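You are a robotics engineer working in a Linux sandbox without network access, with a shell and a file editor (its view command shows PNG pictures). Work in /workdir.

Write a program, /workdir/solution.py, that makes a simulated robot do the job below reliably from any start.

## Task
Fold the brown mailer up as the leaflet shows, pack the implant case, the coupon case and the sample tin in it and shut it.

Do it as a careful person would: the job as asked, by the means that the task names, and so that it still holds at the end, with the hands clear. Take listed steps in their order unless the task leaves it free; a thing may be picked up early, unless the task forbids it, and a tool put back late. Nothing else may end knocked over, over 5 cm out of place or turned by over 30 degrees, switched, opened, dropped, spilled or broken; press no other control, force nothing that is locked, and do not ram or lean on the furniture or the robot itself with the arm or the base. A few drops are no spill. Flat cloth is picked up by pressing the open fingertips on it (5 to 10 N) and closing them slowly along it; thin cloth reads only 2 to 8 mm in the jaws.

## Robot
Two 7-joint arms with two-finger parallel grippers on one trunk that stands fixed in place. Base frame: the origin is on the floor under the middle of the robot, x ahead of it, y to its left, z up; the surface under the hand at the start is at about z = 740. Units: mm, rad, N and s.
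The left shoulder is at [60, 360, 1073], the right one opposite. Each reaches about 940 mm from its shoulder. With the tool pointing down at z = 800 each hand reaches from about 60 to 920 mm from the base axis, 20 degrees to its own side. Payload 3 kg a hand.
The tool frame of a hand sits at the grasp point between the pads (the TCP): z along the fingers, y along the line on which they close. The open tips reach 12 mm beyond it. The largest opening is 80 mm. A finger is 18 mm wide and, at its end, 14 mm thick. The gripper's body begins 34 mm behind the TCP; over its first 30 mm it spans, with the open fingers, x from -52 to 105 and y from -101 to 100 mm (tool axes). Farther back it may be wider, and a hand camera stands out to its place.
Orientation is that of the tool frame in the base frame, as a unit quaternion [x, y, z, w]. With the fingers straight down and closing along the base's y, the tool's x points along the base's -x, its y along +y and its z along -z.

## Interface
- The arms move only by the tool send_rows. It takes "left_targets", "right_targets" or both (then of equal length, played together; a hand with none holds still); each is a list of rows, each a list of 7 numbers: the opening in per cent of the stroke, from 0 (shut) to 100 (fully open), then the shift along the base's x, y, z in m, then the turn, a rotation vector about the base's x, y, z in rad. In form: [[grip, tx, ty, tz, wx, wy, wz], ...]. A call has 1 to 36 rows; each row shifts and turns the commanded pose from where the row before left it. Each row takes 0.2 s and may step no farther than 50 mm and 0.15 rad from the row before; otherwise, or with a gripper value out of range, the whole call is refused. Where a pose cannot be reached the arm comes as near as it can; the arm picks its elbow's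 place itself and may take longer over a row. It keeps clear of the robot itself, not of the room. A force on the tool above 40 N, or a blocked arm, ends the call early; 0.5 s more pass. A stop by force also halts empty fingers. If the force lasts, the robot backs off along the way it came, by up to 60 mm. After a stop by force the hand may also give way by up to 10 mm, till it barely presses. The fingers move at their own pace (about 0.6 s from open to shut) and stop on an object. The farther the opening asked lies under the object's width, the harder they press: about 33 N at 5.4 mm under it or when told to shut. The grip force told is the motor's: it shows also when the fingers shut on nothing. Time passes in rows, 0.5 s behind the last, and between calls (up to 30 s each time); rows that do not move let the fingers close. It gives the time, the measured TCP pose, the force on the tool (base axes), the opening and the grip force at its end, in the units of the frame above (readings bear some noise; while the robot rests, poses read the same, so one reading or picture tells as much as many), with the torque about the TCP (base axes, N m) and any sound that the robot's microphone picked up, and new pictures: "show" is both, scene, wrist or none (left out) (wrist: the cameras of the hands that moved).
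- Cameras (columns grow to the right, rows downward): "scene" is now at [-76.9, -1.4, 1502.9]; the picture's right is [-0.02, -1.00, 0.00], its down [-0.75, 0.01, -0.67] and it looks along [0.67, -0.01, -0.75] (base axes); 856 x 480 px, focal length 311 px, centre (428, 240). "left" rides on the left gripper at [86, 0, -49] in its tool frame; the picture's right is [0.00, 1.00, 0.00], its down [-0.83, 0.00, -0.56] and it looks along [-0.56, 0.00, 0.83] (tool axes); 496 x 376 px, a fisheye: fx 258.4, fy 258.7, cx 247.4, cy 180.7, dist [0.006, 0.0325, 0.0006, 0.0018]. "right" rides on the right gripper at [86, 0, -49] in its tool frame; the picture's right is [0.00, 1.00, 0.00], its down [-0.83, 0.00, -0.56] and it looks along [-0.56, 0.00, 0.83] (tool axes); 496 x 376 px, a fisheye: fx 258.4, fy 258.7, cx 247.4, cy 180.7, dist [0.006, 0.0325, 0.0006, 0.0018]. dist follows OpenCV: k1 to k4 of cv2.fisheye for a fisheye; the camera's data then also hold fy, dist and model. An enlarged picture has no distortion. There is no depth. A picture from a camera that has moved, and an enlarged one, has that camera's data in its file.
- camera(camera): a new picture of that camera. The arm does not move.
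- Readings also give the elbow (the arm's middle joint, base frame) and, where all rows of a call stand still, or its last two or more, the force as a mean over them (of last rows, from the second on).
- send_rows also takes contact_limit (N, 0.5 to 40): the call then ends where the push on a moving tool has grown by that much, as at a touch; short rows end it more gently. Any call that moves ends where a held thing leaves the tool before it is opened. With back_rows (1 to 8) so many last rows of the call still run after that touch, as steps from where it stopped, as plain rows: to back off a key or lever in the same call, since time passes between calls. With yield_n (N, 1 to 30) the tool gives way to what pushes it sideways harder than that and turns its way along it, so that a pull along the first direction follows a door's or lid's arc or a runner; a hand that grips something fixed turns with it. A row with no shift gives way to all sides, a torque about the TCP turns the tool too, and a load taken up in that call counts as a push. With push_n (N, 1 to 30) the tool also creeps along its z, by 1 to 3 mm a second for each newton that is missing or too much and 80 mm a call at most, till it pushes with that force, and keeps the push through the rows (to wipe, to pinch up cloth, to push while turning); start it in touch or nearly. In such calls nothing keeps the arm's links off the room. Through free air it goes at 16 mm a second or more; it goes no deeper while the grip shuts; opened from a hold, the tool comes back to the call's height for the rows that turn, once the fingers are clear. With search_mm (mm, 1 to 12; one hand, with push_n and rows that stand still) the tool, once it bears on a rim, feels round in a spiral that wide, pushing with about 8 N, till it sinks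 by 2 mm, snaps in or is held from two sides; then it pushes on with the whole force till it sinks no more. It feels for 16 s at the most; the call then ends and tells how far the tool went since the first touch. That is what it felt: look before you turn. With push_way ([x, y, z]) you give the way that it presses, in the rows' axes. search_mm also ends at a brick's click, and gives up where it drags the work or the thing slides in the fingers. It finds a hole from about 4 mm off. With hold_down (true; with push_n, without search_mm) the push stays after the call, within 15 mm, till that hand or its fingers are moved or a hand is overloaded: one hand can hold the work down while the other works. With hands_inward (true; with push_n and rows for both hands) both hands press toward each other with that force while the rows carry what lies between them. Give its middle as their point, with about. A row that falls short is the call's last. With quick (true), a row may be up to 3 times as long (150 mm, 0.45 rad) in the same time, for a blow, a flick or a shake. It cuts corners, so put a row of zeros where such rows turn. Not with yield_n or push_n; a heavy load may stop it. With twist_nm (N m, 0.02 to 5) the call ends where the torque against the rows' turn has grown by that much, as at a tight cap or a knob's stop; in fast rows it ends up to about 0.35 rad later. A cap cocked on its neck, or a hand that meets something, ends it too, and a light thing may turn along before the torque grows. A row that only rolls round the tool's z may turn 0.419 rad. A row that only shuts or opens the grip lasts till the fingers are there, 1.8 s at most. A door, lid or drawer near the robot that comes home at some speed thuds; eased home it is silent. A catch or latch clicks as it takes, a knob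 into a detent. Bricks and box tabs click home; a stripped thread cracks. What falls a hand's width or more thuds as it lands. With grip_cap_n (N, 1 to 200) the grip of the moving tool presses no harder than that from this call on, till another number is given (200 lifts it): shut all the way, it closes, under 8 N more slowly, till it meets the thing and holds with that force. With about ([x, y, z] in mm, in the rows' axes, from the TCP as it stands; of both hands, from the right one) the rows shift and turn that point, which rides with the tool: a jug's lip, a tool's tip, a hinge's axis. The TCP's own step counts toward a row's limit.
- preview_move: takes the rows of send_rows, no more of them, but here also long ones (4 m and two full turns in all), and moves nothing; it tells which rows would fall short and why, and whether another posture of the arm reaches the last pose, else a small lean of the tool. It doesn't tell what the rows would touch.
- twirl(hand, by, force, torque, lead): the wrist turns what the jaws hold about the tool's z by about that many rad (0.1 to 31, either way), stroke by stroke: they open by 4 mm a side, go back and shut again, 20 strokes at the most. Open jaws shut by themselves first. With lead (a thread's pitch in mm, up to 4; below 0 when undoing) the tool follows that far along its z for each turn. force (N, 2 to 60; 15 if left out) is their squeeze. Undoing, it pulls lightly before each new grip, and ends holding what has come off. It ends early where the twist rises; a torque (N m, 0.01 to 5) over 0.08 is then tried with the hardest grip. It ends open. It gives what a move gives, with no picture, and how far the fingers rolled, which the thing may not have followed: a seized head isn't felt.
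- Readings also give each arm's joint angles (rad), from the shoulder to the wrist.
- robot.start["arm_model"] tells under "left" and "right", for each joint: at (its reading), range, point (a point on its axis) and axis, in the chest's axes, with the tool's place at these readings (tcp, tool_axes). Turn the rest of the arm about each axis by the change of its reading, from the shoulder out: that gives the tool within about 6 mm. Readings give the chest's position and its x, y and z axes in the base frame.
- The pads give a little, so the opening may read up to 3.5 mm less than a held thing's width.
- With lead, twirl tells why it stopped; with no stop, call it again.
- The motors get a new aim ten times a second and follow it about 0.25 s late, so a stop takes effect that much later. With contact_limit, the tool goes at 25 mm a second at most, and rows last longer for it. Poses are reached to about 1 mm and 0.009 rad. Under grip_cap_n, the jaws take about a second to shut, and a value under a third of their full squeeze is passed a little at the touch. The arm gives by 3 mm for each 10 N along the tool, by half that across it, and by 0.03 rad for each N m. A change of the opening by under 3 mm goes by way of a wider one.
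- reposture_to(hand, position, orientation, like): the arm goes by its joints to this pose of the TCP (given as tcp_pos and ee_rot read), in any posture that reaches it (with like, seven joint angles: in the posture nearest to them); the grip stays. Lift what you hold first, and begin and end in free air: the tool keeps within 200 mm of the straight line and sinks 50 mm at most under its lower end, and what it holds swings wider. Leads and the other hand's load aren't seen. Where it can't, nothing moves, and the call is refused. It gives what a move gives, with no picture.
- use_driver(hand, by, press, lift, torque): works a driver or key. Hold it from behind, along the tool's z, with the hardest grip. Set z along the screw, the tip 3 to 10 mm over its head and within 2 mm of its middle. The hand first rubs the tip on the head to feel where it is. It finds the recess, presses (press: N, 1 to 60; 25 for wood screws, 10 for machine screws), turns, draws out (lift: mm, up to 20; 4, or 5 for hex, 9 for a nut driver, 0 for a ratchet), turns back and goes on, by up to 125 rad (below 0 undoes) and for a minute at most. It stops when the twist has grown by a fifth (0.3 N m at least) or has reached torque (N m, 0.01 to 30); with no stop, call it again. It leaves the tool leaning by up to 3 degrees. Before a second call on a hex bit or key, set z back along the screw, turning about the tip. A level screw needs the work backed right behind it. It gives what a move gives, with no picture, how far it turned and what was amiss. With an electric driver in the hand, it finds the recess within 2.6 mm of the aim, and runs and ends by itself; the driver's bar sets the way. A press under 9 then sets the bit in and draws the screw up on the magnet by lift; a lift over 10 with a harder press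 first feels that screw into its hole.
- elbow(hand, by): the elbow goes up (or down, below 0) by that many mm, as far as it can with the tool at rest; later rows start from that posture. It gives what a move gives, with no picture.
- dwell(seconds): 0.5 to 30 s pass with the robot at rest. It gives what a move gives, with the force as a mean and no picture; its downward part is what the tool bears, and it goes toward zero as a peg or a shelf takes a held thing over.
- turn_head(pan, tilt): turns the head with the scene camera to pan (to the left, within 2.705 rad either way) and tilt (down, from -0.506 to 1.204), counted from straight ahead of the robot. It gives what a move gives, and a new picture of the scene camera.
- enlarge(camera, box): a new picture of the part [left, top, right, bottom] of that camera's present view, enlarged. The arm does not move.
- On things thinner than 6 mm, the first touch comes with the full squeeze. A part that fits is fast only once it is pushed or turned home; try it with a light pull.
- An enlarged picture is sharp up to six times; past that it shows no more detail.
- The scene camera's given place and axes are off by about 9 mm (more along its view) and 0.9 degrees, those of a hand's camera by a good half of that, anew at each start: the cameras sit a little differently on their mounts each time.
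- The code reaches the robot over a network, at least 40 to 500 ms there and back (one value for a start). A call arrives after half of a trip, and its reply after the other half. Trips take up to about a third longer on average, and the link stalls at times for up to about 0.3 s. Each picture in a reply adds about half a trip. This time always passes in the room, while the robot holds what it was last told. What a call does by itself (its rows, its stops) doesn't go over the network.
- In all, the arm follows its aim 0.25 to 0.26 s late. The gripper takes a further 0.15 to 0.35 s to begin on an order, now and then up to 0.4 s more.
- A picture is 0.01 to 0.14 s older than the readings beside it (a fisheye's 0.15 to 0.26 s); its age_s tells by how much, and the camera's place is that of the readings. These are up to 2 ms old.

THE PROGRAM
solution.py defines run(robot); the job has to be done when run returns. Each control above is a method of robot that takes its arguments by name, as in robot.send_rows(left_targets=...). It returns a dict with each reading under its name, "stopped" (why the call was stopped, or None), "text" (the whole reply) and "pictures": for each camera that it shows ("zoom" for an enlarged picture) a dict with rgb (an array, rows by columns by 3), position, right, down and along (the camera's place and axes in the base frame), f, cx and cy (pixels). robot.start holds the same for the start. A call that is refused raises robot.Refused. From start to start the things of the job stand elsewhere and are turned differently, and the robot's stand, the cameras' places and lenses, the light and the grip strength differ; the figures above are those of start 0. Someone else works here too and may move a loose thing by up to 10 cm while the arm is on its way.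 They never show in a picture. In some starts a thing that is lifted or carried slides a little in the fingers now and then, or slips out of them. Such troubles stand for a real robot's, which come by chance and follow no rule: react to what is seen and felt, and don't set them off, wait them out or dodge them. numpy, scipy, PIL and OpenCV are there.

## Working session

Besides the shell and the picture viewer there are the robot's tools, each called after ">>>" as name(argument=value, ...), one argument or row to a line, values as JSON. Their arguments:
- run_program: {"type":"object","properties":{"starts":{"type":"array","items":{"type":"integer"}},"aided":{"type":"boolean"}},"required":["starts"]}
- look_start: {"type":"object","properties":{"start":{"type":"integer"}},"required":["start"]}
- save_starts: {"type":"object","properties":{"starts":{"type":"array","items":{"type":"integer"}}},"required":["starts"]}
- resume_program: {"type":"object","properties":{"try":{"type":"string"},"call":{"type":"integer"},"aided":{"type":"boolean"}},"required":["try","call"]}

Start 0 reads:
clock: 0.0
left_tcp_pos: [575.5, 106.4, 1010.2]
left_ee_rot: [0.0, 1.0, 0.0, 0.0]
left_contact_force: [0.4, -0.4, -0.9]
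left_torque: [-0.03, -0.01, 0.04]
left_grip_width: 79.9
left_finger_force: 0.0
left_joint angles: [0.358, 0.143, 0.103, 2.051, -0.017, 0.948, 0.469]
left_elbow: [175.9, 306.9, 1375.4]
right_tcp_pos: [603.7, -341.4, 1037.7]
right_ee_rot: [0.0, 1.0, 0.0, 0.0]
right_contact_force: [0.8, -0.1, 0.0]
right_torque: [-0.03, -0.01, -0.01]
right_grip_width: 80.0
right_finger_force: 0.2
right_joint angles: [0.044, 0.023, -0.01, 2.129, 0.0, 0.988, 0.033]
right_elbow: [148.2, -358.3, 1384.3]
chest position: [0.0, 0.1, 1072.9]
chest axes: [[1.0, 0.0, 0.0], [0.0, 1.0, 0.0], [0.0, 0.0, 1.0]]
head pan, tilt: [-0.016, 0.843]
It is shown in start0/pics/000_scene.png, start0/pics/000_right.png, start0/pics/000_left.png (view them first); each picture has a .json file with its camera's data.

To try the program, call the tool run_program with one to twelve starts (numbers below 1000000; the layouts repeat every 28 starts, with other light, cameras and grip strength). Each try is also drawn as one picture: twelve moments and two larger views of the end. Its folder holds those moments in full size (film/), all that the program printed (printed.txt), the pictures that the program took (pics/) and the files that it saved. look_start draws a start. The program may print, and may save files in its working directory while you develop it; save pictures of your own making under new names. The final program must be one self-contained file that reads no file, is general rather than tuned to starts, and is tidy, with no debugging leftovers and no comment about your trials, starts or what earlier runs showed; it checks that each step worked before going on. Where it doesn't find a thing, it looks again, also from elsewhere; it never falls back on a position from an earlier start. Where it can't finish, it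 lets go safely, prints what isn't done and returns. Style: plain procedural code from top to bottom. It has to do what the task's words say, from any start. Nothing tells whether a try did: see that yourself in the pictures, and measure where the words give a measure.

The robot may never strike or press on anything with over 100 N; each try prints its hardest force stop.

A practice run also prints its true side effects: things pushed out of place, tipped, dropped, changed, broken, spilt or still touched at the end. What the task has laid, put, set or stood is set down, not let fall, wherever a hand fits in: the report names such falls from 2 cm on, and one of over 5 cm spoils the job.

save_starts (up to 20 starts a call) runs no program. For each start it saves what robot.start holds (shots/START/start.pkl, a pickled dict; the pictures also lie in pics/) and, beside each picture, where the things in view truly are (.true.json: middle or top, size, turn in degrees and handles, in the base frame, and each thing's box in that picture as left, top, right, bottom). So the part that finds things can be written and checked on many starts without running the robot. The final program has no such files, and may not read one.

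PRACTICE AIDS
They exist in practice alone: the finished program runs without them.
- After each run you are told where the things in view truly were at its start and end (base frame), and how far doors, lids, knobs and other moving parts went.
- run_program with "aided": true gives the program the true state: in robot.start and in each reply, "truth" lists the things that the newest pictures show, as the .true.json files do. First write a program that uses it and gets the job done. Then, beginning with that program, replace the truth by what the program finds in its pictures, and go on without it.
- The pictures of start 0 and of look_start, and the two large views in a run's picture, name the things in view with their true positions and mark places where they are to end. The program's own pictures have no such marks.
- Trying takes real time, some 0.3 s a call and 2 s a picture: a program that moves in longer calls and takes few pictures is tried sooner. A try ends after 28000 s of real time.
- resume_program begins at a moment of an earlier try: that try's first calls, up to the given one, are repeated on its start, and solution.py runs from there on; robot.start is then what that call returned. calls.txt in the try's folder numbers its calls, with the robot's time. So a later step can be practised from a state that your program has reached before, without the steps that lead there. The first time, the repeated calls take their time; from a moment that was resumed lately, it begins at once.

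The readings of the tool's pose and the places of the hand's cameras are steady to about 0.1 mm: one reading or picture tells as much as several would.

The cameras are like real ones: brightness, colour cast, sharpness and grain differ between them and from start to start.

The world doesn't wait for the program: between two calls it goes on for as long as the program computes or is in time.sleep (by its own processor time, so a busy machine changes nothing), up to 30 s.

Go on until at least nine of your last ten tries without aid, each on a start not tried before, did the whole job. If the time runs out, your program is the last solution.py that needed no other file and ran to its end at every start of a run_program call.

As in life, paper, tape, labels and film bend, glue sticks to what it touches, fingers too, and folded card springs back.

```bash
cd /workdir; ls -laR . | head -50; for f in start0/pics/*.json; do echo $f; cat $f; echo; done; nproc; free -g; python3 -V
```

```text
.:
total 16
drwxr-xr-x  4 agent agent 4096 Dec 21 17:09 .
drwxr-xr-x 22 root  root  4096 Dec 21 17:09 ..
drwxr-xr-x  2 agent agent 4096 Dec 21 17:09 pics
drwxr-xr-x  3 agent agent 4096 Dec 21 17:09 start0

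./pics:
total 8
drwxr-xr-x 2 agent agent 4096 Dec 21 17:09 .
drwxr-xr-x 4 agent agent 4096 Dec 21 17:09 ..

./start0:
total 12
drwxr-xr-x 3 agent agent 4096 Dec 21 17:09 .
drwxr-xr-x 4 agent agent 4096 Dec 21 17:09 ..
drwxr-xr-x 2 agent agent 4096 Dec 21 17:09 pics

./start0/pics:
total 1032
drwxr-xr-x 2 agent agent   4096 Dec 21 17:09 .
drwxr-xr-x 3 agent agent   4096 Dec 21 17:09 ..
-rw-r--r-- 1 agent agent    264 Jan  1  1970 000_left.json
-rw-r--r-- 1 agent agent 254123 Jan  1  1970 000_left.png
-rw-r--r-- 1 agent agent    270 Jan  1  1970 000_right.json
-rw-r--r-- 1 agent agent 241509 Jan  1  1970 000_right.png
-rw-r--r-- 1 agent agent    194 Jan  1  1970 000_scene.json
-rw-r--r-- 1 agent agent 533214 Jan  1  1970 000_scene.png
start0/pics/000_left.json
{"position": [489.7, 106.2, 1058.4], "right": [-0.0006, 1.0, 0.0], "down": [0.8262, 0.0005, 0.5634], "along": [0.5634, 0.0004, -0.8262], "f": 258.4, "cx": 247.4, "cy": 180.7, "fy": 258.7, "dist": [0.006, 0.0325, 0.0006, 0.0018], "model": "fisheye", "age_s": 0.233}
start0/pics/000_right.json
{"position": [516.9, -341.2, 1085.4], "right": [-0.0004, 1.0, -0.0008], "down": [0.8263, 0.0008, 0.5634], "along": [0.5634, -0.0004, -0.8263], "f": 258.4, "cx": 247.4, "cy": 180.7, "fy": 258.7, "dist": [0.006, 0.0325, 0.0006, 0.0018], "model": "fisheye", "age_s": 0.197}
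start0/pics/000_scene.json
{"position": [-76.9, -1.4, 1502.9], "right": [-0.016, -0.9999, 0.0], "down": [-0.7463, 0.012, -0.6655], "along": [0.6654, -0.0107, -0.7464], "f": 311.3, "cx": 428.0, "cy": 240.0, "age_s": 0.056}
2
               total        used        free      shared  buff/cache   available
Mem:               3           0           3           0           0           3
Swap:              0           0           0
Python 3.13.15
```

View /workdir/start0/pics/000_scene.png

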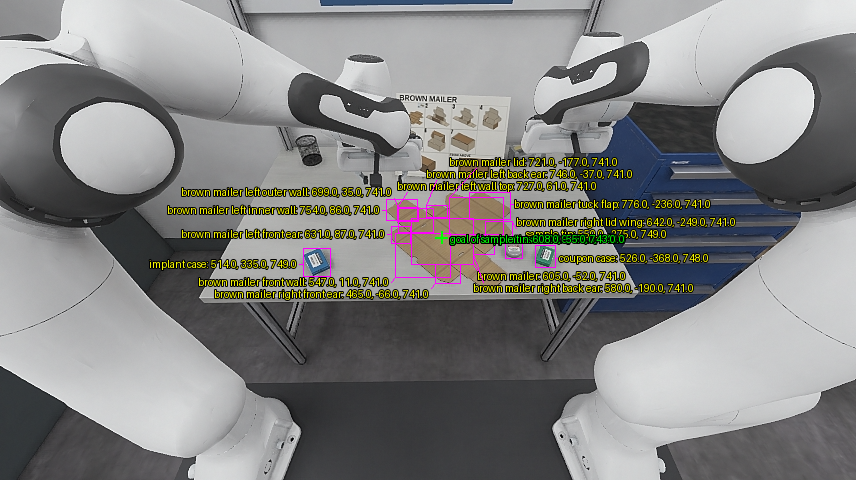

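View /workdir/start0/pics/000_right.png

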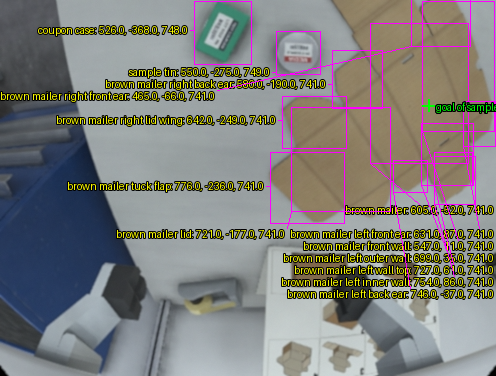

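View /workdir/start0/pics/000_left.png

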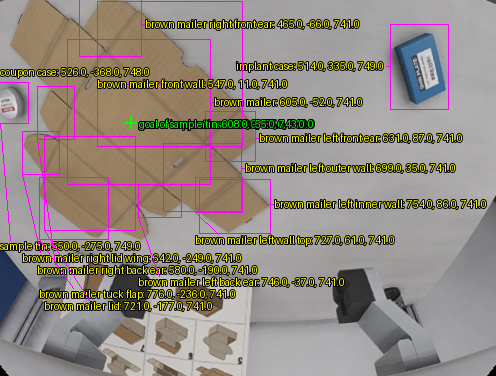

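>>> save_starts(
  starts=[0,1,2,3,4,5,6,7,8,9,10,11,12,13],
)

```text
shots/0: start.pkl, pics/000_scene.true.json, pics/000_right.true.json, pics/000_left.true.json
shots/1: start.pkl, pics/000_scene.true.json, pics/000_right.true.json, pics/000_left.true.json
shots/2: start.pkl, pics/000_scene.true.json, pics/000_right.true.json, pics/000_left.true.json
shots/3: start.pkl, pics/000_scene.true.json, pics/000_right.true.json, pics/000_left.true.json
shots/4: start.pkl, pics/000_scene.true.json, pics/000_right.true.json, pics/000_left.true.json
shots/5: start.pkl, pics/000_scene.true.json, pics/000_right.true.json, pics/000_left.true.json
shots/6: start.pkl, pics/000_scene.true.json, pics/000_right.true.json, pics/000_left.true.json
shots/7: start.pkl, pics/000_scene.true.json, pics/000_right.true.json, pics/000_left.true.json
shots/8: start.pkl, pics/000_scene.true.json, pics/000_right.true.json, pics/000_left.true.json
shots/9: start.pkl, pics/000_scene.true.json, pics/000_right.true.json, pics/000_left.true.json
shots/10: start.pkl, pics/000_scene.true.json, pics/000_right.true.json, pics/000_left.true.json
shots/11: start.pkl, pics/000_scene.true.json, pics/000_right.true.json, pics/000_left.true.json
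shots/12: start.pkl, pics/000_scene.true.json, pics/000_right.true.json, pics/000_left.true.json
shots/13: start.pkl, pics/000_scene.true.json, pics/000_right.true.json, pics/000_left.true.json
```

```bash
cd /workdir; cat > solution.py <<'E'
from PIL import Image
def run(robot):
    print(robot.start.keys())
    print(robot.start['text'])
    print(robot.start.get('truth'))
    print(robot.start['arm_model'])
    r=robot.send_rows(left_targets=[[100,0,0.04,0,0,0,0]]*7, right_targets=[[100,0,-0.02,0,0,0,0]]*7)
    print(r['text'])
    r=robot.camera(camera='scene')
    r=robot.enlarge(camera='scene',box=[380,85,520,190])
    print(r['text'])
    r=robot.enlarge(camera='scene',box=[385,90,455,140])
    r=robot.enlarge(camera='scene',box=[445,90,515,140])
    r=robot.enlarge(camera='scene',box=[385,125,455,175])
    r=robot.enlarge(camera='scene',box=[445,125,515,175])
    r=robot.enlarge(camera='scene',box=[370,180,530,300])
    print([m for m in dir(robot) if not m.startswith('_')])
E
```

```text
(no output)
```

>>> run_program(
  starts=[0],
  aided=true,
)

```text
start 0: the program ran to its end; ended at 4 s after 8 calls; force stops 0; side effects: none; picture: runs/002_start0/film.png
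truly, at the start (base frame, mm): brown mailer middle [605.0, -52.0, 741.0], turned -137.0 degrees; implant case middle [514.0, 335.0, 749.0], turned -148.0 degrees; brown mailer inside top [608.0, -55.0, 743.0], turned -137.0 degrees; coupon case middle [526.0, -368.0, 748.0], turned -28.0 degrees; sample tin middle [550.0, -275.0, 749.0], turned -90.0 degrees; brown mailer left front ear middle [631.0, 87.0, 741.0], turned to -0.0 degrees (shut 90.0, open 0.0); brown mailer front wall middle [547.0, 11.0, 741.0], turned to 0.0 degrees (shut 90.0, open 0.0); brown mailer left outer wall middle [699.0, 35.0, 741.0], turned to -0.0 degrees (shut 90.0, open 0.0); brown mailer left wall top middle [727.0, 61.0, 741.0], turned to -0.0 degrees (shut 90.0, open 0.0); brown mailer right lid wing middle [642.0, -249.0, 741.0], turned to 0.0 degrees (shut 90.0, open 0.0); brown mailer left inner wall middle [754.0, 86.0, 741.0], turned to -0.0 degrees (shut 90.0, open 0.0); brown mailer right back ear middle [580.0, -190.0, 741.0], turned to 0.0 degrees (shut 90.0, open 0.0); brown mailer right front ear middle [465.0, -66.0, 741.0], turned to -0.0 degrees (shut 90.0, open 0.0); brown mailer left back ear middle [746.0, -37.0, 741.0], turned to 0.0 degrees (shut 90.0, open 0.0); brown mailer tuck flap middle [776.0, -236.0, 741.0], turned to -0.0 degrees (shut 90.0, open 0.0); brown mailer lid middle [721.0, -177.0, 741.0], turned to -0.0 degrees (shut 90.0, open 0.0)
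truly, at the end (base frame, mm): brown mailer middle [605.0, -52.0, 741.0], turned -137.0 degrees; implant case middle [514.0, 335.0, 749.0], turned -148.0 degrees; brown mailer inside top [608.0, -55.0, 743.0], turned -137.0 degrees; coupon case middle [526.0, -368.0, 748.0], turned -28.0 degrees; sample tin middle [550.0, -275.0, 749.0], turned -90.0 degrees; brown mailer right lid wing middle [642.0, -249.0, 741.0], turned to 0.0 degrees (shut 90.0, open 0.0); brown mailer left front ear middle [631.0, 87.0, 741.0], turned to -0.0 degrees (shut 90.0, open 0.0); brown mailer right back ear middle [580.0, -190.0, 741.0], turned to 0.0 degrees (shut 90.0, open 0.0); brown mailer tuck flap middle [776.0, -236.0, 741.0], turned to -0.0 degrees (shut 90.0, open 0.0); brown mailer lid middle [721.0, -177.0, 741.0], turned to -0.0 degrees (shut 90.0, open 0.0); brown mailer left inner wall middle [754.0, 86.0, 741.0], turned to -0.0 degrees (shut 90.0, open 0.0); brown mailer right inner wall middle [457.0, -189.0, 741.0], turned to -0.0 degrees (shut 90.0, open 0.0); brown mailer left wall top middle [727.0, 61.0, 741.0], turned to -0.0 degrees (shut 90.0, open 0.0)
truly, parts that move: brown mailer left front ear turns from 90 (shut) to 0 (open) degrees: -0 at the start, -0 to -0 on the way, -0 at the end; brown mailer front wall turns from 90 (shut) to 0 (open) degrees: 0 at the start, 0 to 0 on the way, 0 at the end; brown mailer left outer wall turns from 90 (shut) to 0 (open) degrees: -0 at the start, -0 to -0 on the way, -0 at the end; brown mailer left wall top turns from 90 (shut) to 0 (open) degrees: -0 at the start, -0 to -0 on the way, -0 at the end; brown mailer right lid wing turns from 90 (shut) to 0 (open) degrees: 0 at the start, 0 to 0 on the way, 0 at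 the end; brown mailer left inner wall turns from 90 (shut) to 0 (open) degrees: -0 at the start, -0 to -0 on the way, -0 at the end; brown mailer right back ear turns from 90 (shut) to 0 (open) degrees: 0 at the start, 0 to 0 on the way, 0 at the end; brown mailer right front ear turns from 90 (shut) to 0 (open) degrees: -0 at the start, -0 to -0 on the way, -0 at the end
.0, 'shut_open': [90.0, 0.0]}]
{'left': {'at': [0.35744, 0.14242, 0.1028, 2.05163, -0.01798, 0.94841, 0.46967], 'range': [[-2.86234, 2.86234], [-1.72788, 1.72788], [-2.86234, 2.86234], [0.10472, 3.03687], [-2.86234, 2.86234], [-0.57596, 3.12414], [-3.64774, 2.07694]], 'point': [[60.0, 360.0, 0.0], [60.0, 360.0, 0.0], [102.0, 344.3, 312.8], [175.1, 308.0, 301.2], [496.9, 146.3, 144.3], [496.9, 146.3, 144.3], [575.4, 106.5, 37.3]], 'axis': [[0.0, 0.0, -1.0], [0.3499, 0.9368, 0.0], [-0.1329, 0.0496, -0.9899], [0.4432, 0.8963, -0.0146], [-0.7246, 0.3677, 0.5829], [0.4526, 0.8917, 0.0], [-0.0001, 0.0, 1.0]], 'slides': [False, False, False, False, False, False, False], 'tcp': [575.4, 106.5, -62.7], 'tool_axes': [[-1.0, 0.0, -0.0001], [0.0, 1.0, 0.0], [0.0001, 0.0, -1.0]]}, 'right': {'at': [0.04398, 0.02339, -0.00995, 2.12983, 0.00017, 0.98838, 0.03403], 'range': [[-2.86234, 2.86234], [-1.72788, 1.72788], [-2.86234, 2.86234], [0.10472, 3.03687], [-2.86234, 2.86234], [-0.57596, 3.12414], [-3.64774, 2.07694]], 'point': [[60.0, -360.0, 0.0], [60.0, -360.0, 0.0], [67.4, -359.7, 315.9], [149.8, -356.9, 314.0], [515.7, -344.5, 171.6], [515.7, -344.5, 171.6], [603.6, -341.5, 64.6]], 'axis': [[0.0, 0.0, 1.0], [-0.0439, 0.999, 0.0], [0.0234, 0.001, 0.9997], [-0.034, 0.9994, -0.0002], [0.8346, 0.0283, -0.5501], [-0.0339, 0.9994, -0.0001], [-0.0001, -0.0001, -1.0]], 'slides': [False, False, False, False, False, False, False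], 'tcp': [603.6, -341.5, -35.4], 'tool_axes': [[-1.0, 0.0001, 0.0001], [0.0001, 1.0, -0.0001], [-0.0001, -0.0001, -1.0]]}}
clock: 2.2
left_tcp_pos: [575.8, 387.0, 1010.7]
left_ee_rot: [0.0, 1.0, -0.001, 0.0]
left_contact_force: [-0.3, 0.4, -0.7]
left_torque: [0.0, -0.01, 0.02]
left_grip_width: 79.9
left_finger_force: 0.0
left_joint angles: [0.082, -0.021, -0.134, 2.258, -0.002, 0.904, -0.051]
left_elbow: [137.2, 364.6, 1393.0]
right_tcp_pos: [604.3, -481.9, 1037.9]
right_ee_rot: [0.0, 1.0, 0.0, 0.0]
right_contact_force: [0.2, 0.3, 1.2]
right_torque: [0.03, 0.03, 0.0]
right_grip_width: 80.0
right_finger_force: 0.0
right_joint angles: [-0.091, 0.063, -0.133, 2.08, 0.01, 0.998, -0.229]
right_elbow: [161.4, -379.9, 1384.5]
left joints allow a turn about the tool's z of: [3.491, -2.094]
right joints allow a turn about the tool's z of: [2.269, -3.316]
chest position: [0.1, 0.2, 1072.9]
chest axes: [[1.0, 0.0001, -0.0001], [-0.0001, 1.0, 0.0], [0.0001, 0.0, 1.0]]
head pan, tilt: [-0.016, 0.843]
4.57 times; it has an f, cx and cy of its own
['Refused', 'start']
```

```bash
cd /workdir; ls -R runs; head -c 7000 runs/002_start0/printed.txt; cat runs/002_start0/calls.txt; cat shots/0/pics/000_scene.true.json
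```

```text
runs:
002_start0

runs/002_start0:
calls.txt
film
film.png
pics
printed.txt
solution.py

runs/002_start0/film:
00_0s.png
01_0s.png
02_0s.png
03_2s.png
04_2s.png
05_2s.png
06_2s.png
07_2s.png
08_2s.png
09_4s.png
10_4s.png
11_4s.png

runs/002_start0/pics:
000_left.json
000_left.png
000_right.json
000_right.png
000_scene.json
000_scene.png
002_scene.json
002_scene.png
003_zoom.json
003_zoom.png
004_zoom.json
004_zoom.png
005_zoom.json
005_zoom.png
006_zoom.json
006_zoom.png
007_zoom.json
007_zoom.png
008_zoom.json
008_zoom.png
dict_keys(['stopped', 'text', 'clock', 'left_tcp_pos', 'left_ee_rot', 'left_contact_force', 'left_torque', 'left_grip_width', 'left_finger_force', 'left_joint angles', 'left_elbow', 'right_tcp_pos', 'right_ee_rot', 'right_contact_force', 'right_torque', 'right_grip_width', 'right_finger_force', 'right_joint angles', 'right_elbow', 'chest position', 'chest axes', 'head pan, tilt', 'truth', 'pictures', 'arm_model'])
clock: 0.0
left_tcp_pos: [575.5, 106.4, 1010.2]
left_ee_rot: [0.0, 1.0, 0.0, 0.0]
left_contact_force: [0.4, -0.4, -0.9]
left_torque: [-0.03, -0.01, 0.04]
left_grip_width: 79.9
left_finger_force: 0.0
left_joint angles: [0.358, 0.143, 0.103, 2.051, -0.017, 0.948, 0.469]
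left_elbow: [175.9, 306.9, 1375.4]
right_tcp_pos: [603.7, -341.4, 1037.7]
right_ee_rot: [0.0, 1.0, 0.0, 0.0]
right_contact_force: [0.8, -0.1, 0.0]
right_torque: [-0.03, -0.01, -0.01]
right_grip_width: 80.0
right_finger_force: 0.2
right_joint angles: [0.044, 0.023, -0.01, 2.129, 0.0, 0.988, 0.033]
right_elbow: [148.2, -358.3, 1384.3]
chest position: [0.0, 0.1, 1072.9]
chest axes: [[1.0, 0.0, 0.0], [0.0, 1.0, 0.0], [0.0, 0.0, 1.0]]
head pan, tilt: [-0.016, 0.843]
[{'name': 'brown mailer', 'centre': [605.0, -52.0, 741.0], 'size': [186.0, 103.0, 3.0], 'yaw': -137.0, 'tilt': 0, 'foot_top_z': [740.0, 743.0]}, {'name': 'implant case', 'centre': [514.0, 335.0, 749.0], 'size': [82.0, 54.0, 18.0], 'yaw': -148.0, 'tilt': 0, 'foot_top_z': [740.0, 758.0]}, {'name': 'brown mailer inside', 'top': [608.0, -55.0, 743.0], 'size': [142.0, 76.0], 'yaw': -137.0}, {'name': 'coupon case', 'centre': [526.0, -368.0, 748.0], 'size': [66.0, 44.0, 17.0], 'yaw': -28.0, 'tilt': 0, 'foot_top_z': [740.0, 757.0]}, {'name': 'sample tin', 'centre': [550.0, -275.0, 749.0], 'size': [52.0, 52.0, 18.0], 'yaw': -90.0, 'tilt': 0, 'foot_top_z': [740.0, 758.0]}, {'name': 'brown mailer left front ear', 'centre': [631.0, 87.0, 741.0], 'handles': [[646.0, 95.0, 741.0]], 'moves': 'turns', 'axis': [0.68, -0.73, 0.0], 'pivot': [613.0, 73.0, 741.0], 'now': -0.0, 'shut_open': [90.0, 0.0]}, {'name': 'brown mailer front wall', 'centre': [547.0, 11.0, 741.0], 'moves': 'turns', 'axis': [0.73, 0.68, 0.0], 'pivot': [571.0, -14.0, 741.0], 'now': 0.0, 'shut_open': [90.0, 0.0]}, {'name': 'brown mailer left outer wall', 'centre': [699.0, 35.0, 741.0], 'moves': 'turns', 'axis': [0.68, -0.73, 0.0], 'pivot': [674.0, 12.0, 741.0], 'now': -0.0, 'shut_open': [90.0, 0.0]}, {'name': 'brown mailer left wall top', 'centre': [727.0, 61.0, 741.0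], 'moves': 'turns', 'axis': [0.68, -0.73, 0.0], 'pivot': [725.0, 59.0, 741.0], 'now': -0.0, 'shut_open': [90.0, 0.0]}, {'name': 'brown mailer right lid wing', 'centre': [642.0, -249.0, 741.0], 'handles': [[629.0, -274.0, 741.0]], 'moves': 'turns', 'axis': [-0.68, 0.73, 0.0], 'pivot': [660.0, -231.0, 741.0], 'now': 0.0, 'shut_open': [90.0, 0.0]}, {'name': 'brown mailer left inner wall', 'centre': [754.0, 86.0, 741.0], 'handles': [[774.0, 104.0, 741.0]], 'moves': 'turns', 'axis': [0.68, -0.73, 0.0], 'pivot': [730.0, 63.0, 741.0], 'now': -0.0, 'shut_open': [90.0, 0.0]}, {'name': 'brown mailer right back ear', 'centre': [580.0, -190.0, 741.0], 'handles': [[565.0, -199.0, 741.0]], 'moves': 'turns', 'axis': [-0.68, 0.73, 0.0], 'pivot': [598.0, -176.0, 741.0], 'now': 0.0, 'shut_open': [90.0, 0.0]}, {'name': 'brown mailer right front ear', 'centre': [465.0, -66.0, 741.0], 'handles': [[456.0, -80.0, 741.0]], 'moves': 'turns', 'axis': [-0.68, 0.73, 0.0], 'pivot': [481.0, -49.0, 741.0], 'now': -0.0, 'shut_open': [90.0, 0.0]}, {'name': 'brown mailer left back ear', 'centre': [746.0, -37.0, 741.0], 'handles': [[755.0, -23.0, 741.0]], 'moves': 'turns', 'axis': [0.68, -0.73, 0.0], 'pivot': [730.0, -54.0, 741.0], 'now': 0.0, 'shut_open': [90.0, 0.0]}, {'name': 'brown mailer tuck flap', 'centre': [776.0, -236.0, 741.0], 'handles': [[792.0, -253.0, 741.0]], 'moves': 'turns', 'axis': [-0.73, -0.68, 0.0], 'pivot': [755.0, -213.0, 741.0], 'now': -0.0, 'shut_open': [90.0, 0.0]}, {'name': 'brown mailer lid', 'centre': [721.0, -177.0, 741.0], 'moves': 'turns', 'axis': [-0.73, -0.68, 0.0], 'pivot': [687.0, -140.0, 741.0], 'now': -0.0, 'shut_open': [90.0, 0.0]}]
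{'left': {'at': [0.35744, 0.14242, 0.1028, 2.05163, -0.01798, 0.94841, 0.46967], 'range': [[-2.86234, 2.86234], [-1.72788, 1.72788], [-2.86234, 2.86234], [0.10472, 3.03687], [-2.86234, 2.86234], [-0.57596, 3.12414], [-3.64774, 2.07694]], 'point': [[60.0, 360.0, 0.0], [60.0, 360.0, 0.0], [102.0, 344.3, 312.8], [175.1, 308.0, 301.2], [496.9, 146.3, 144.3], [496.9, 146.3, 144.3], [575.4, 106.5, 37.3]], 'axis': [[0.0, 0.0, -1.0], [0.3499, 0.9368, 0.0], [-0.1329, 0.0496, -0.9899], [0.4432, 0.8963, -0.0146], [-0.7246, 0.3677, 0.5829], [0.4526, 0.8917, 0.0], [-0.0001, 0.0, 1.0]], 'slides': [False, False, False, False, False, False, False], 'tcp': [575.4, 106.5, -62.7], 'tool_axes': [[-1.0, 0.0, -0.0001], [0.0, 1.0, 0.0], [0.0001, 0.0, -1.0]]}, 'right': {'at': [0.04398, 0.02339, -0.00995, 2.12983, 0.00017, 0.98838, 0.03403], 'range': [[-2.86234, 2.86234], [-1.72788, 1.72788], [-2.86234, 2.86234], [0.10472, 3.03687], [-2.86234, 2.86234], [-0.57596, 3.12414], [-3.64774, 2.07694]], 'point': [[60.0, -360.0, 0.0], [60.0, -360.0, 0.0], [67.4, -359.7, 315.9], [149.8, -356.9, 314.0], [515.7, -344.5, 171.6], [515.7, -344.5, 171.6], [603.6, -341.5, 64.6]], 'axis': [[0.0, 0.0, 1.0], [-0.0439, 0.999, 0.0], [0.0234, 0.001, 0.9997], [-0.034, 0.9994, -0.0002], [0.8346, 0.0283, -0.5501], [-0.0339, 0.9994, -0.0001], [-0.0001, -0.0001, -1.0]], 'slides': [False, False, False, False, False, False, False], 'tcp': [603.6, -341.5, -35.4], 'tool_axes': [[-1.0, 0.0001, 0.0001], [0.0001, 1.0, -0.0001], [-0.0001, -0.0001, -1.0]]}}
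clock: 2.2
left_tcp_pos: [575.8, 387.0, 1010.7]
left_ee_rot: [0.0, 1.0, -0.001, 0.0]
left_contact_force: [-0.3, 0.4, -0.7]
left_torque: [0.0, -0.01, 0.02]
left_grip_width: 79.9
left_finger_force: 0.0
left_joint angles: [0.082, -0.021, -0.134, 2.258, -0.002, 0.904, -0.051]
left_elbow: [137.2, 364.6, 1393.0]
right_tcp_pos: [604.3, -481.9, 1037.9]
right_ee_rot: [0.0, 1.0, 0.0, 0.0]
right_contact_force: [0.2, 0.3, 1.2]
right_torque: [0.03, 0.03, 0.0]
right_grip_width: 80.0
right_finger_force: 0.0
right_joint angles: [-0.091, 0.063, -0.133, 2.08, 0.01, 0.998, -0.229]
right_elbow: [161.4, -379.9, 1384.5]
left joints allow a turn about the tool's z of: [3.491, -2.094]
right joints allow a turn about the tool's z of: [2.269, -3.316]
chest position: [0.1, 0.2, 1072.9]
chest axes: [[1.0, 0.0001, -0.0001], [-0.0001, 1.0, 0.0], [0.0001, 0.0, 1.0]]
head pan, tilt: [-0.016, 0.843]
4.57 times; it has an f, cx and cy of its own
['Refused', 'start']
1 2.2 s send_rows
2 2.3 s camera
3 2.6 s enlarge
4 2.9 s enlarge
5 3.1 s enlarge
6 3.4 s enlarge
7 3.6 s enlarge
8 3.8 s enlarge
{"time_s": 0.0, "things": [{"name": "brown mailer", "centre": [605.0, -52.0, 741.0], "size": [186.0, 103.0, 3.0], "yaw": -137.0, "tilt": 0, "foot_top_z": [740.0, 743.0], "box": [411, 218, 473, 264]}, {"name": "implant case", "centre": [514.0, 335.0, 749.0], "size": [82.0, 54.0, 18.0], "yaw": -148.0, "tilt": 0, "foot_top_z": [740.0, 758.0], "box": [303, 248, 330, 276]}, {"name": "brown mailer inside", "top": [608.0, -55.0, 743.0], "size": [142.0, 76.0], "yaw": -137.0}, {"name": "coupon case", "centre": [526.0, -368.0, 748.0], "size": [66.0, 44.0, 17.0], "yaw": -28.0, "tilt": 0, "foot_top_z": [740.0, 757.0], "box": [535, 245, 555, 267]}, {"name": "sample tin", "centre": [550.0, -275.0, 749.0], "size": [52.0, 52.0, 18.0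], "yaw": -90.0, "tilt": 0, "foot_top_z": [740.0, 758.0], "box": [505, 242, 522, 258]}, {"name": "brown mailer left front ear", "centre": [631.0, 87.0, 741.0], "handles": [[646.0, 95.0, 741.0]], "moves": "turns", "axis": [0.68, -0.73, 0.0], "pivot": [613.0, 73.0, 741.0], "now": -0.0, "shut_open": [90.0, 0.0], "box": [391, 226, 410, 243]}, {"name": "brown mailer front wall", "centre": [547.0, 11.0, 741.0], "moves": "turns", "axis": [0.73, 0.68, 0.0], "pivot": [571.0, -14.0, 741.0], "now": 0.0, "shut_open": [90.0, 0.0], "box": [395, 233, 450, 277]}, {"name": "brown mailer left outer wall", "centre": [699.0, 35.0, 741.0], "moves": "turns", "axis": [0.68, -0.73, 0.0], "pivot": [674.0, 12.0, 741.0], "now": -0.0, "shut_open": [90.0, 0.0], "box": [398, 208, 433, 232]}, {"name": "brown mailer left wall top", "centre": [727.0, 61.0, 741.0], "moves": "turns", "axis": [0.68, -0.73, 0.0], "pivot": [725.0, 59.0, 741.0], "now": -0.0, "shut_open": [90.0, 0.0], "box": [397, 207, 418, 221]}, {"name": "brown mailer right lid wing", "centre": [642.0, -249.0, 741.0], "handles": [[629.0, -274.0, 741.0]], "moves": "turns", "axis": [-0.68, 0.73, 0.0], "pivot": [660.0, -231.0, 741.0], "now": 0.0, "shut_open": [90.0, 0.0], "box": [485, 221, 512, 237]}, {"name": "brown mailer left inner wall", "centre": [754.0, 86.0, 741.0], "handles": [[774.0, 104.0, 741.0]], "moves": "turns", "axis": [0.68, -0.73, 0.0], "pivot": [730.0, 63.0, 741.0], "now": -0.0, "shut_open": [90.0, 0.0], "box": [386, 199, 417, 220]}, {"name": "brown mailer right back ear", "centre": [580.0, -190.0, 741.0], "handles": [[565.0, -199.0, 741.0]], "moves": "turns", "axis": [-0.68, 0.73, 0.0], "pivot": [598.0, -176.0, 741.0], "now": 0.0, "shut_open": [90.0, 0.0], "box": [473, 236, 494, 254]}, {"name": "brown mailer right front ear",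 "centre": [465.0, -66.0, 741.0], "handles": [[456.0, -80.0, 741.0]], "moves": "turns", "axis": [-0.68, 0.73, 0.0], "pivot": [481.0, -49.0, 741.0], "now": -0.0, "shut_open": [90.0, 0.0], "box": [435, 264, 460, 283]}, {"name": "brown mailer left back ear", "centre": [746.0, -37.0, 741.0], "handles": [[755.0, -23.0, 741.0]], "moves": "turns", "axis": [0.68, -0.73, 0.0], "pivot": [730.0, -54.0, 741.0], "now": 0.0, "shut_open": [90.0, 0.0], "box": [426, 205, 447, 217]}, {"name": "brown mailer tuck flap", "centre": [776.0, -236.0, 741.0], "handles": [[792.0, -253.0, 741.0]], "moves": "turns", "axis": [-0.73, -0.68, 0.0], "pivot": [755.0, -213.0, 741.0], "now": -0.0, "shut_open": [90.0, 0.0], "box": [469, 192, 510, 219]}, {"name": "brown mailer lid", "centre": [721.0, -177.0, 741.0], "moves": "turns", "axis": [-0.73, -0.68, 0.0], "pivot": [687.0, -140.0, 741.0], "now": -0.0, "shut_open": [90.0, 0.0], "box": [449, 197, 503, 234]}]}
```

View /workdir/runs/002_start0/film.png

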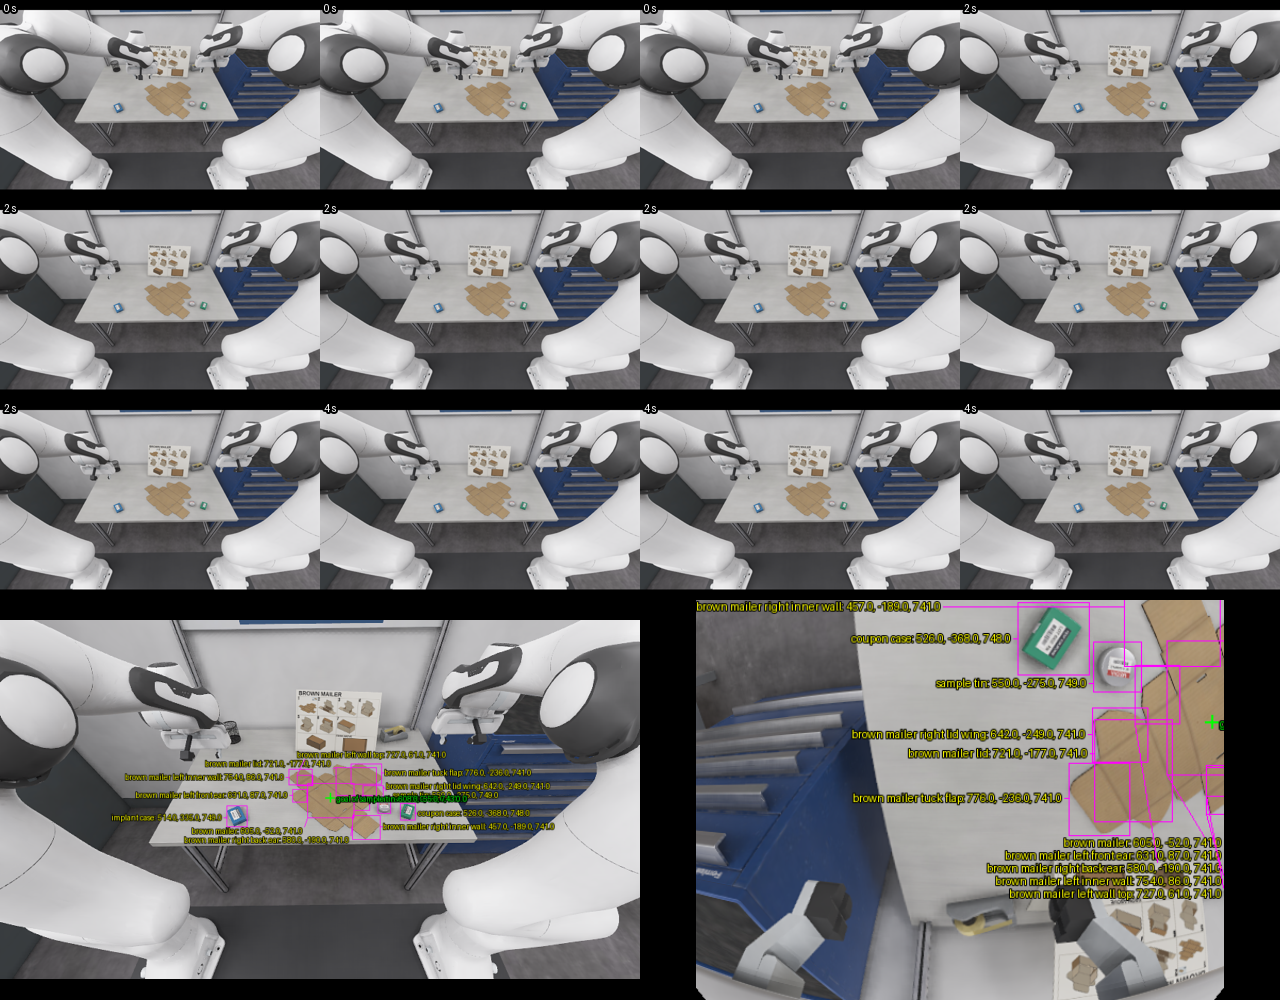

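View /workdir/runs/002_start0/pics/003_zoom.png

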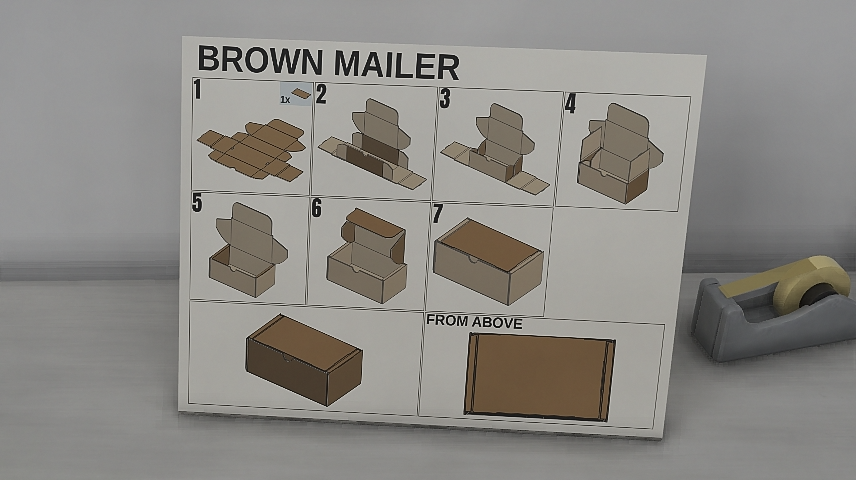

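View /workdir/runs/002_start0/pics/008_zoom.png

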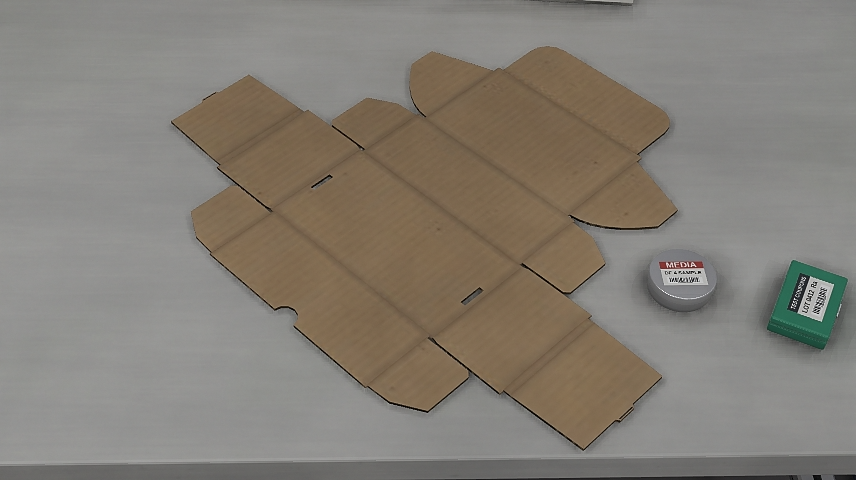

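View /workdir/runs/002_start0/pics/004_zoom.png

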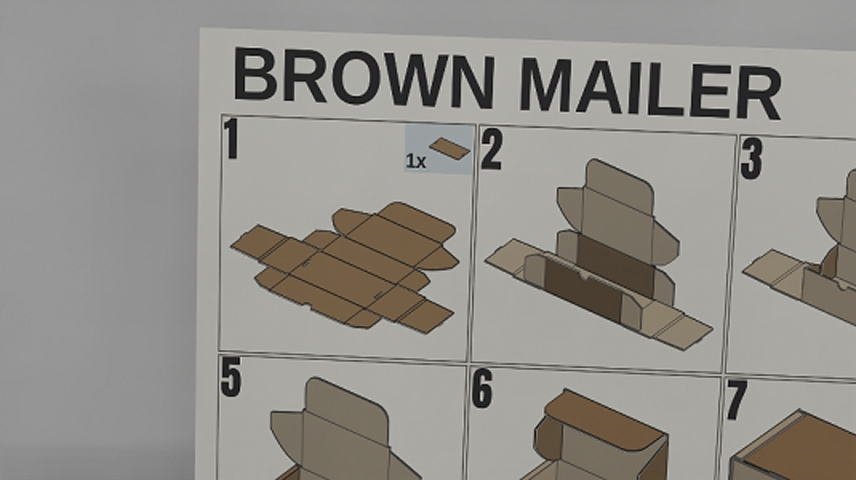

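View /workdir/runs/002_start0/pics/005_zoom.png

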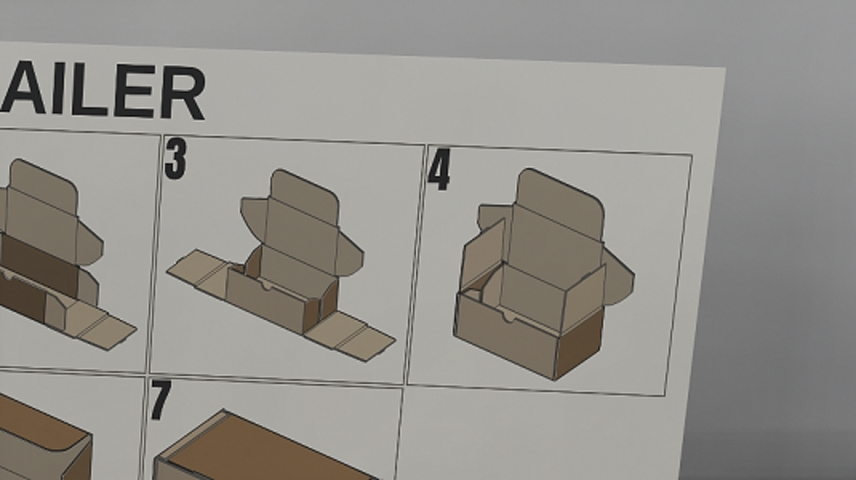

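```bash
cd /workdir; cat > show.py <<'E'
import json,glob,sys
from PIL import Image
for s in range(28):
    T={}
    for f in glob.glob(f'shots/{s}/pics/*.true.json'):
        for t in json.load(open(f))['things']: T[t['name']]=t
    if not T: continue
    print(s, [(k,v.get('centre',v.get('top')),v.get('size'),v.get('yaw')) for k,v in T.items() if 'moves' not in v])
ims=[Image.open(f'shots/{s}/pics/000_scene.png').crop((150,60,706,330)) for s in range(14)]
W=Image.new('RGB',(556*3,270*5))
for i,m in enumerate(ims): W.paste(m,(556*(i%3),270*(i//3)))
W.save('pics/m.png')
E
python3 show.py
```

```text
0 [('brown mailer', [605.0, -52.0, 741.0], [186.0, 103.0, 3.0], -137.0), ('implant case', [514.0, 335.0, 749.0], [82.0, 54.0, 18.0], -148.0), ('brown mailer inside', [608.0, -55.0, 743.0], [142.0, 76.0], -137.0), ('coupon case', [526.0, -368.0, 748.0], [66.0, 44.0, 17.0], -28.0), ('sample tin', [550.0, -275.0, 749.0], [52.0, 52.0, 18.0], -90.0)]
1 [('brown mailer', [415.0, 44.0, 741.0], [186.0, 103.0, 3.0], -87.0), ('implant case', [334.0, 316.0, 749.0], [82.0, 54.0, 18.0], 72.0), ('brown mailer inside', [419.0, 45.0, 743.0], [142.0, 76.0], -87.0), ('coupon case', [433.0, -270.0, 748.0], [66.0, 44.0, 17.0], 51.0), ('sample tin', [537.0, -147.0, 749.0], [52.0, 52.0, 18.0], -161.0)]
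2 [('brown mailer', [434.0, -125.0, 741.0], [186.0, 103.0, 3.0], -68.0), ('implant case', [415.0, 258.0, 749.0], [82.0, 54.0, 18.0], 120.0), ('brown mailer inside', [437.0, -124.0, 743.0], [142.0, 76.0], -68.0), ('coupon case', [505.0, -458.0, 748.0], [66.0, 44.0, 17.0], -38.0), ('sample tin', [626.0, -309.0, 749.0], [52.0, 52.0, 18.0], 70.0)]
3 [('brown mailer', [482.0, 165.0, 741.0], [186.0, 103.0, 3.0], -117.0), ('implant case', [550.0, 508.0, 749.0], [82.0, 54.0, 18.0], 137.0), ('brown mailer inside', [486.0, 163.0, 743.0], [142.0, 76.0], -117.0), ('coupon case', [488.0, -122.0, 748.0], [66.0, 44.0, 17.0], 92.0), ('sample tin', [522.0, -339.0, 749.0], [52.0, 52.0, 18.0], 122.0)]
4 [('brown mailer', [414.0, 40.0, 741.0], [186.0, 103.0, 3.0], -64.0), ('implant case', [417.0, 318.0, 749.0], [82.0, 54.0, 18.0], -158.0), ('brown mailer inside', [418.0, 41.0, 743.0], [142.0, 76.0], -64.0), ('coupon case', [356.0, -285.0, 748.0], [66.0, 44.0, 17.0], 89.0), ('sample tin', [401.0, -400.0, 749.0], [52.0, 52.0, 18.0], -127.0)]
5 [('brown mailer', [518.0, 5.0, 741.0], [186.0, 103.0, 3.0], -32.0), ('implant case', [438.0, 275.0, 749.0], [82.0, 54.0, 18.0], -57.0), ('brown mailer inside', [520.0, 8.0, 743.0], [142.0, 76.0], -32.0), ('coupon case', [392.0, -221.0, 748.0], [66.0, 44.0, 17.0], -169.0), ('sample tin', [552.0, -245.0, 749.0], [52.0, 52.0, 18.0], -133.0)]
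6 [('brown mailer', [517.0, 119.0, 741.0], [186.0, 103.0, 3.0], -36.0), ('implant case', [422.0, 420.0, 749.0], [82.0, 54.0, 18.0], 44.0), ('brown mailer inside', [520.0, 122.0, 743.0], [142.0, 76.0], -36.0), ('coupon case', [374.0, -243.0, 748.0], [66.0, 44.0, 17.0], -114.0), ('sample tin', [455.0, -145.0, 749.0], [52.0, 52.0, 18.0], 100.0)]
7 [('brown mailer', [525.0, -39.0, 741.0], [186.0, 103.0, 3.0], -118.0), ('implant case', [474.0, 211.0, 749.0], [82.0, 54.0, 18.0], -47.0), ('brown mailer inside', [528.0, -41.0, 743.0], [142.0, 76.0], -118.0), ('coupon case', [445.0, -315.0, 748.0], [66.0, 44.0, 17.0], -5.0), ('sample tin', [536.0, -346.0, 749.0], [52.0, 52.0, 18.0], 5.0)]
8 [('brown mailer', [459.0, -10.0, 741.0], [186.0, 103.0, 3.0], -156.0), ('implant case', [421.0, 263.0, 749.0], [82.0, 54.0, 18.0], 39.0), ('brown mailer inside', [461.0, -14.0, 743.0], [142.0, 76.0], -156.0), ('coupon case', [446.0, -279.0, 748.0], [66.0, 44.0, 17.0], -149.0), ('sample tin', [590.0, -348.0, 749.0], [52.0, 52.0, 18.0], -152.0), ('leaflet', [906.0, -31.0, 873.0], [420.0, 193.0, 265.0], -103.0)]
9 [('brown mailer', [425.0, 162.0, 741.0], [186.0, 103.0, 3.0], -115.0), ('implant case', [338.0, 436.0, 749.0], [82.0, 54.0, 18.0], 158.0), ('brown mailer inside', [429.0, 160.0, 743.0], [142.0, 76.0], -115.0), ('coupon case', [438.0, -238.0, 748.0], [66.0, 44.0, 17.0], 98.0), ('sample tin', [481.0, -112.0, 749.0], [52.0, 52.0, 18.0], -26.0)]
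10 [('brown mailer', [368.0, -82.0, 741.0], [186.0, 103.0, 3.0], -82.0), ('implant case', [516.0, 245.0, 749.0], [82.0, 54.0, 18.0], 65.0), ('brown mailer inside', [372.0, -82.0, 743.0], [142.0, 76.0], -82.0), ('coupon case', [310.0, -315.0, 748.0], [66.0, 44.0, 17.0], 10.0), ('sample tin', [475.0, -467.0, 749.0], [52.0, 52.0, 18.0], -140.0)]
11 [('brown mailer', [456.0, 42.0, 741.0], [186.0, 103.0, 3.0], -64.0), ('implant case', [470.0, 527.0, 749.0], [82.0, 54.0, 18.0], -106.0), ('brown mailer inside', [460.0, 44.0, 743.0], [142.0, 76.0], -64.0), ('coupon case', [683.0, -86.0, 748.0], [66.0, 44.0, 17.0], -38.0), ('sample tin', [449.0, -285.0, 749.0], [52.0, 52.0, 18.0], -56.0)]
12 [('brown mailer', [435.0, 159.0, 741.0], [186.0, 103.0, 3.0], -117.0), ('implant case', [548.0, 456.0, 749.0], [82.0, 54.0, 18.0], -128.0), ('brown mailer inside', [438.0, 157.0, 743.0], [142.0, 76.0], -117.0), ('coupon case', [471.0, -252.0, 748.0], [66.0, 44.0, 17.0], 87.0), ('sample tin', [374.0, -111.0, 749.0], [52.0, 52.0, 18.0], 126.0)]
13 [('brown mailer', [507.0, 42.0, 741.0], [186.0, 103.0, 3.0], -115.0), ('implant case', [521.0, 401.0, 749.0], [82.0, 54.0, 18.0], -108.0), ('brown mailer inside', [511.0, 40.0, 743.0], [142.0, 76.0], -115.0), ('coupon case', [466.0, -266.0, 748.0], [66.0, 44.0, 17.0], -75.0), ('sample tin', [633.0, -331.0, 749.0], [52.0, 52.0, 18.0], -96.0)]
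```

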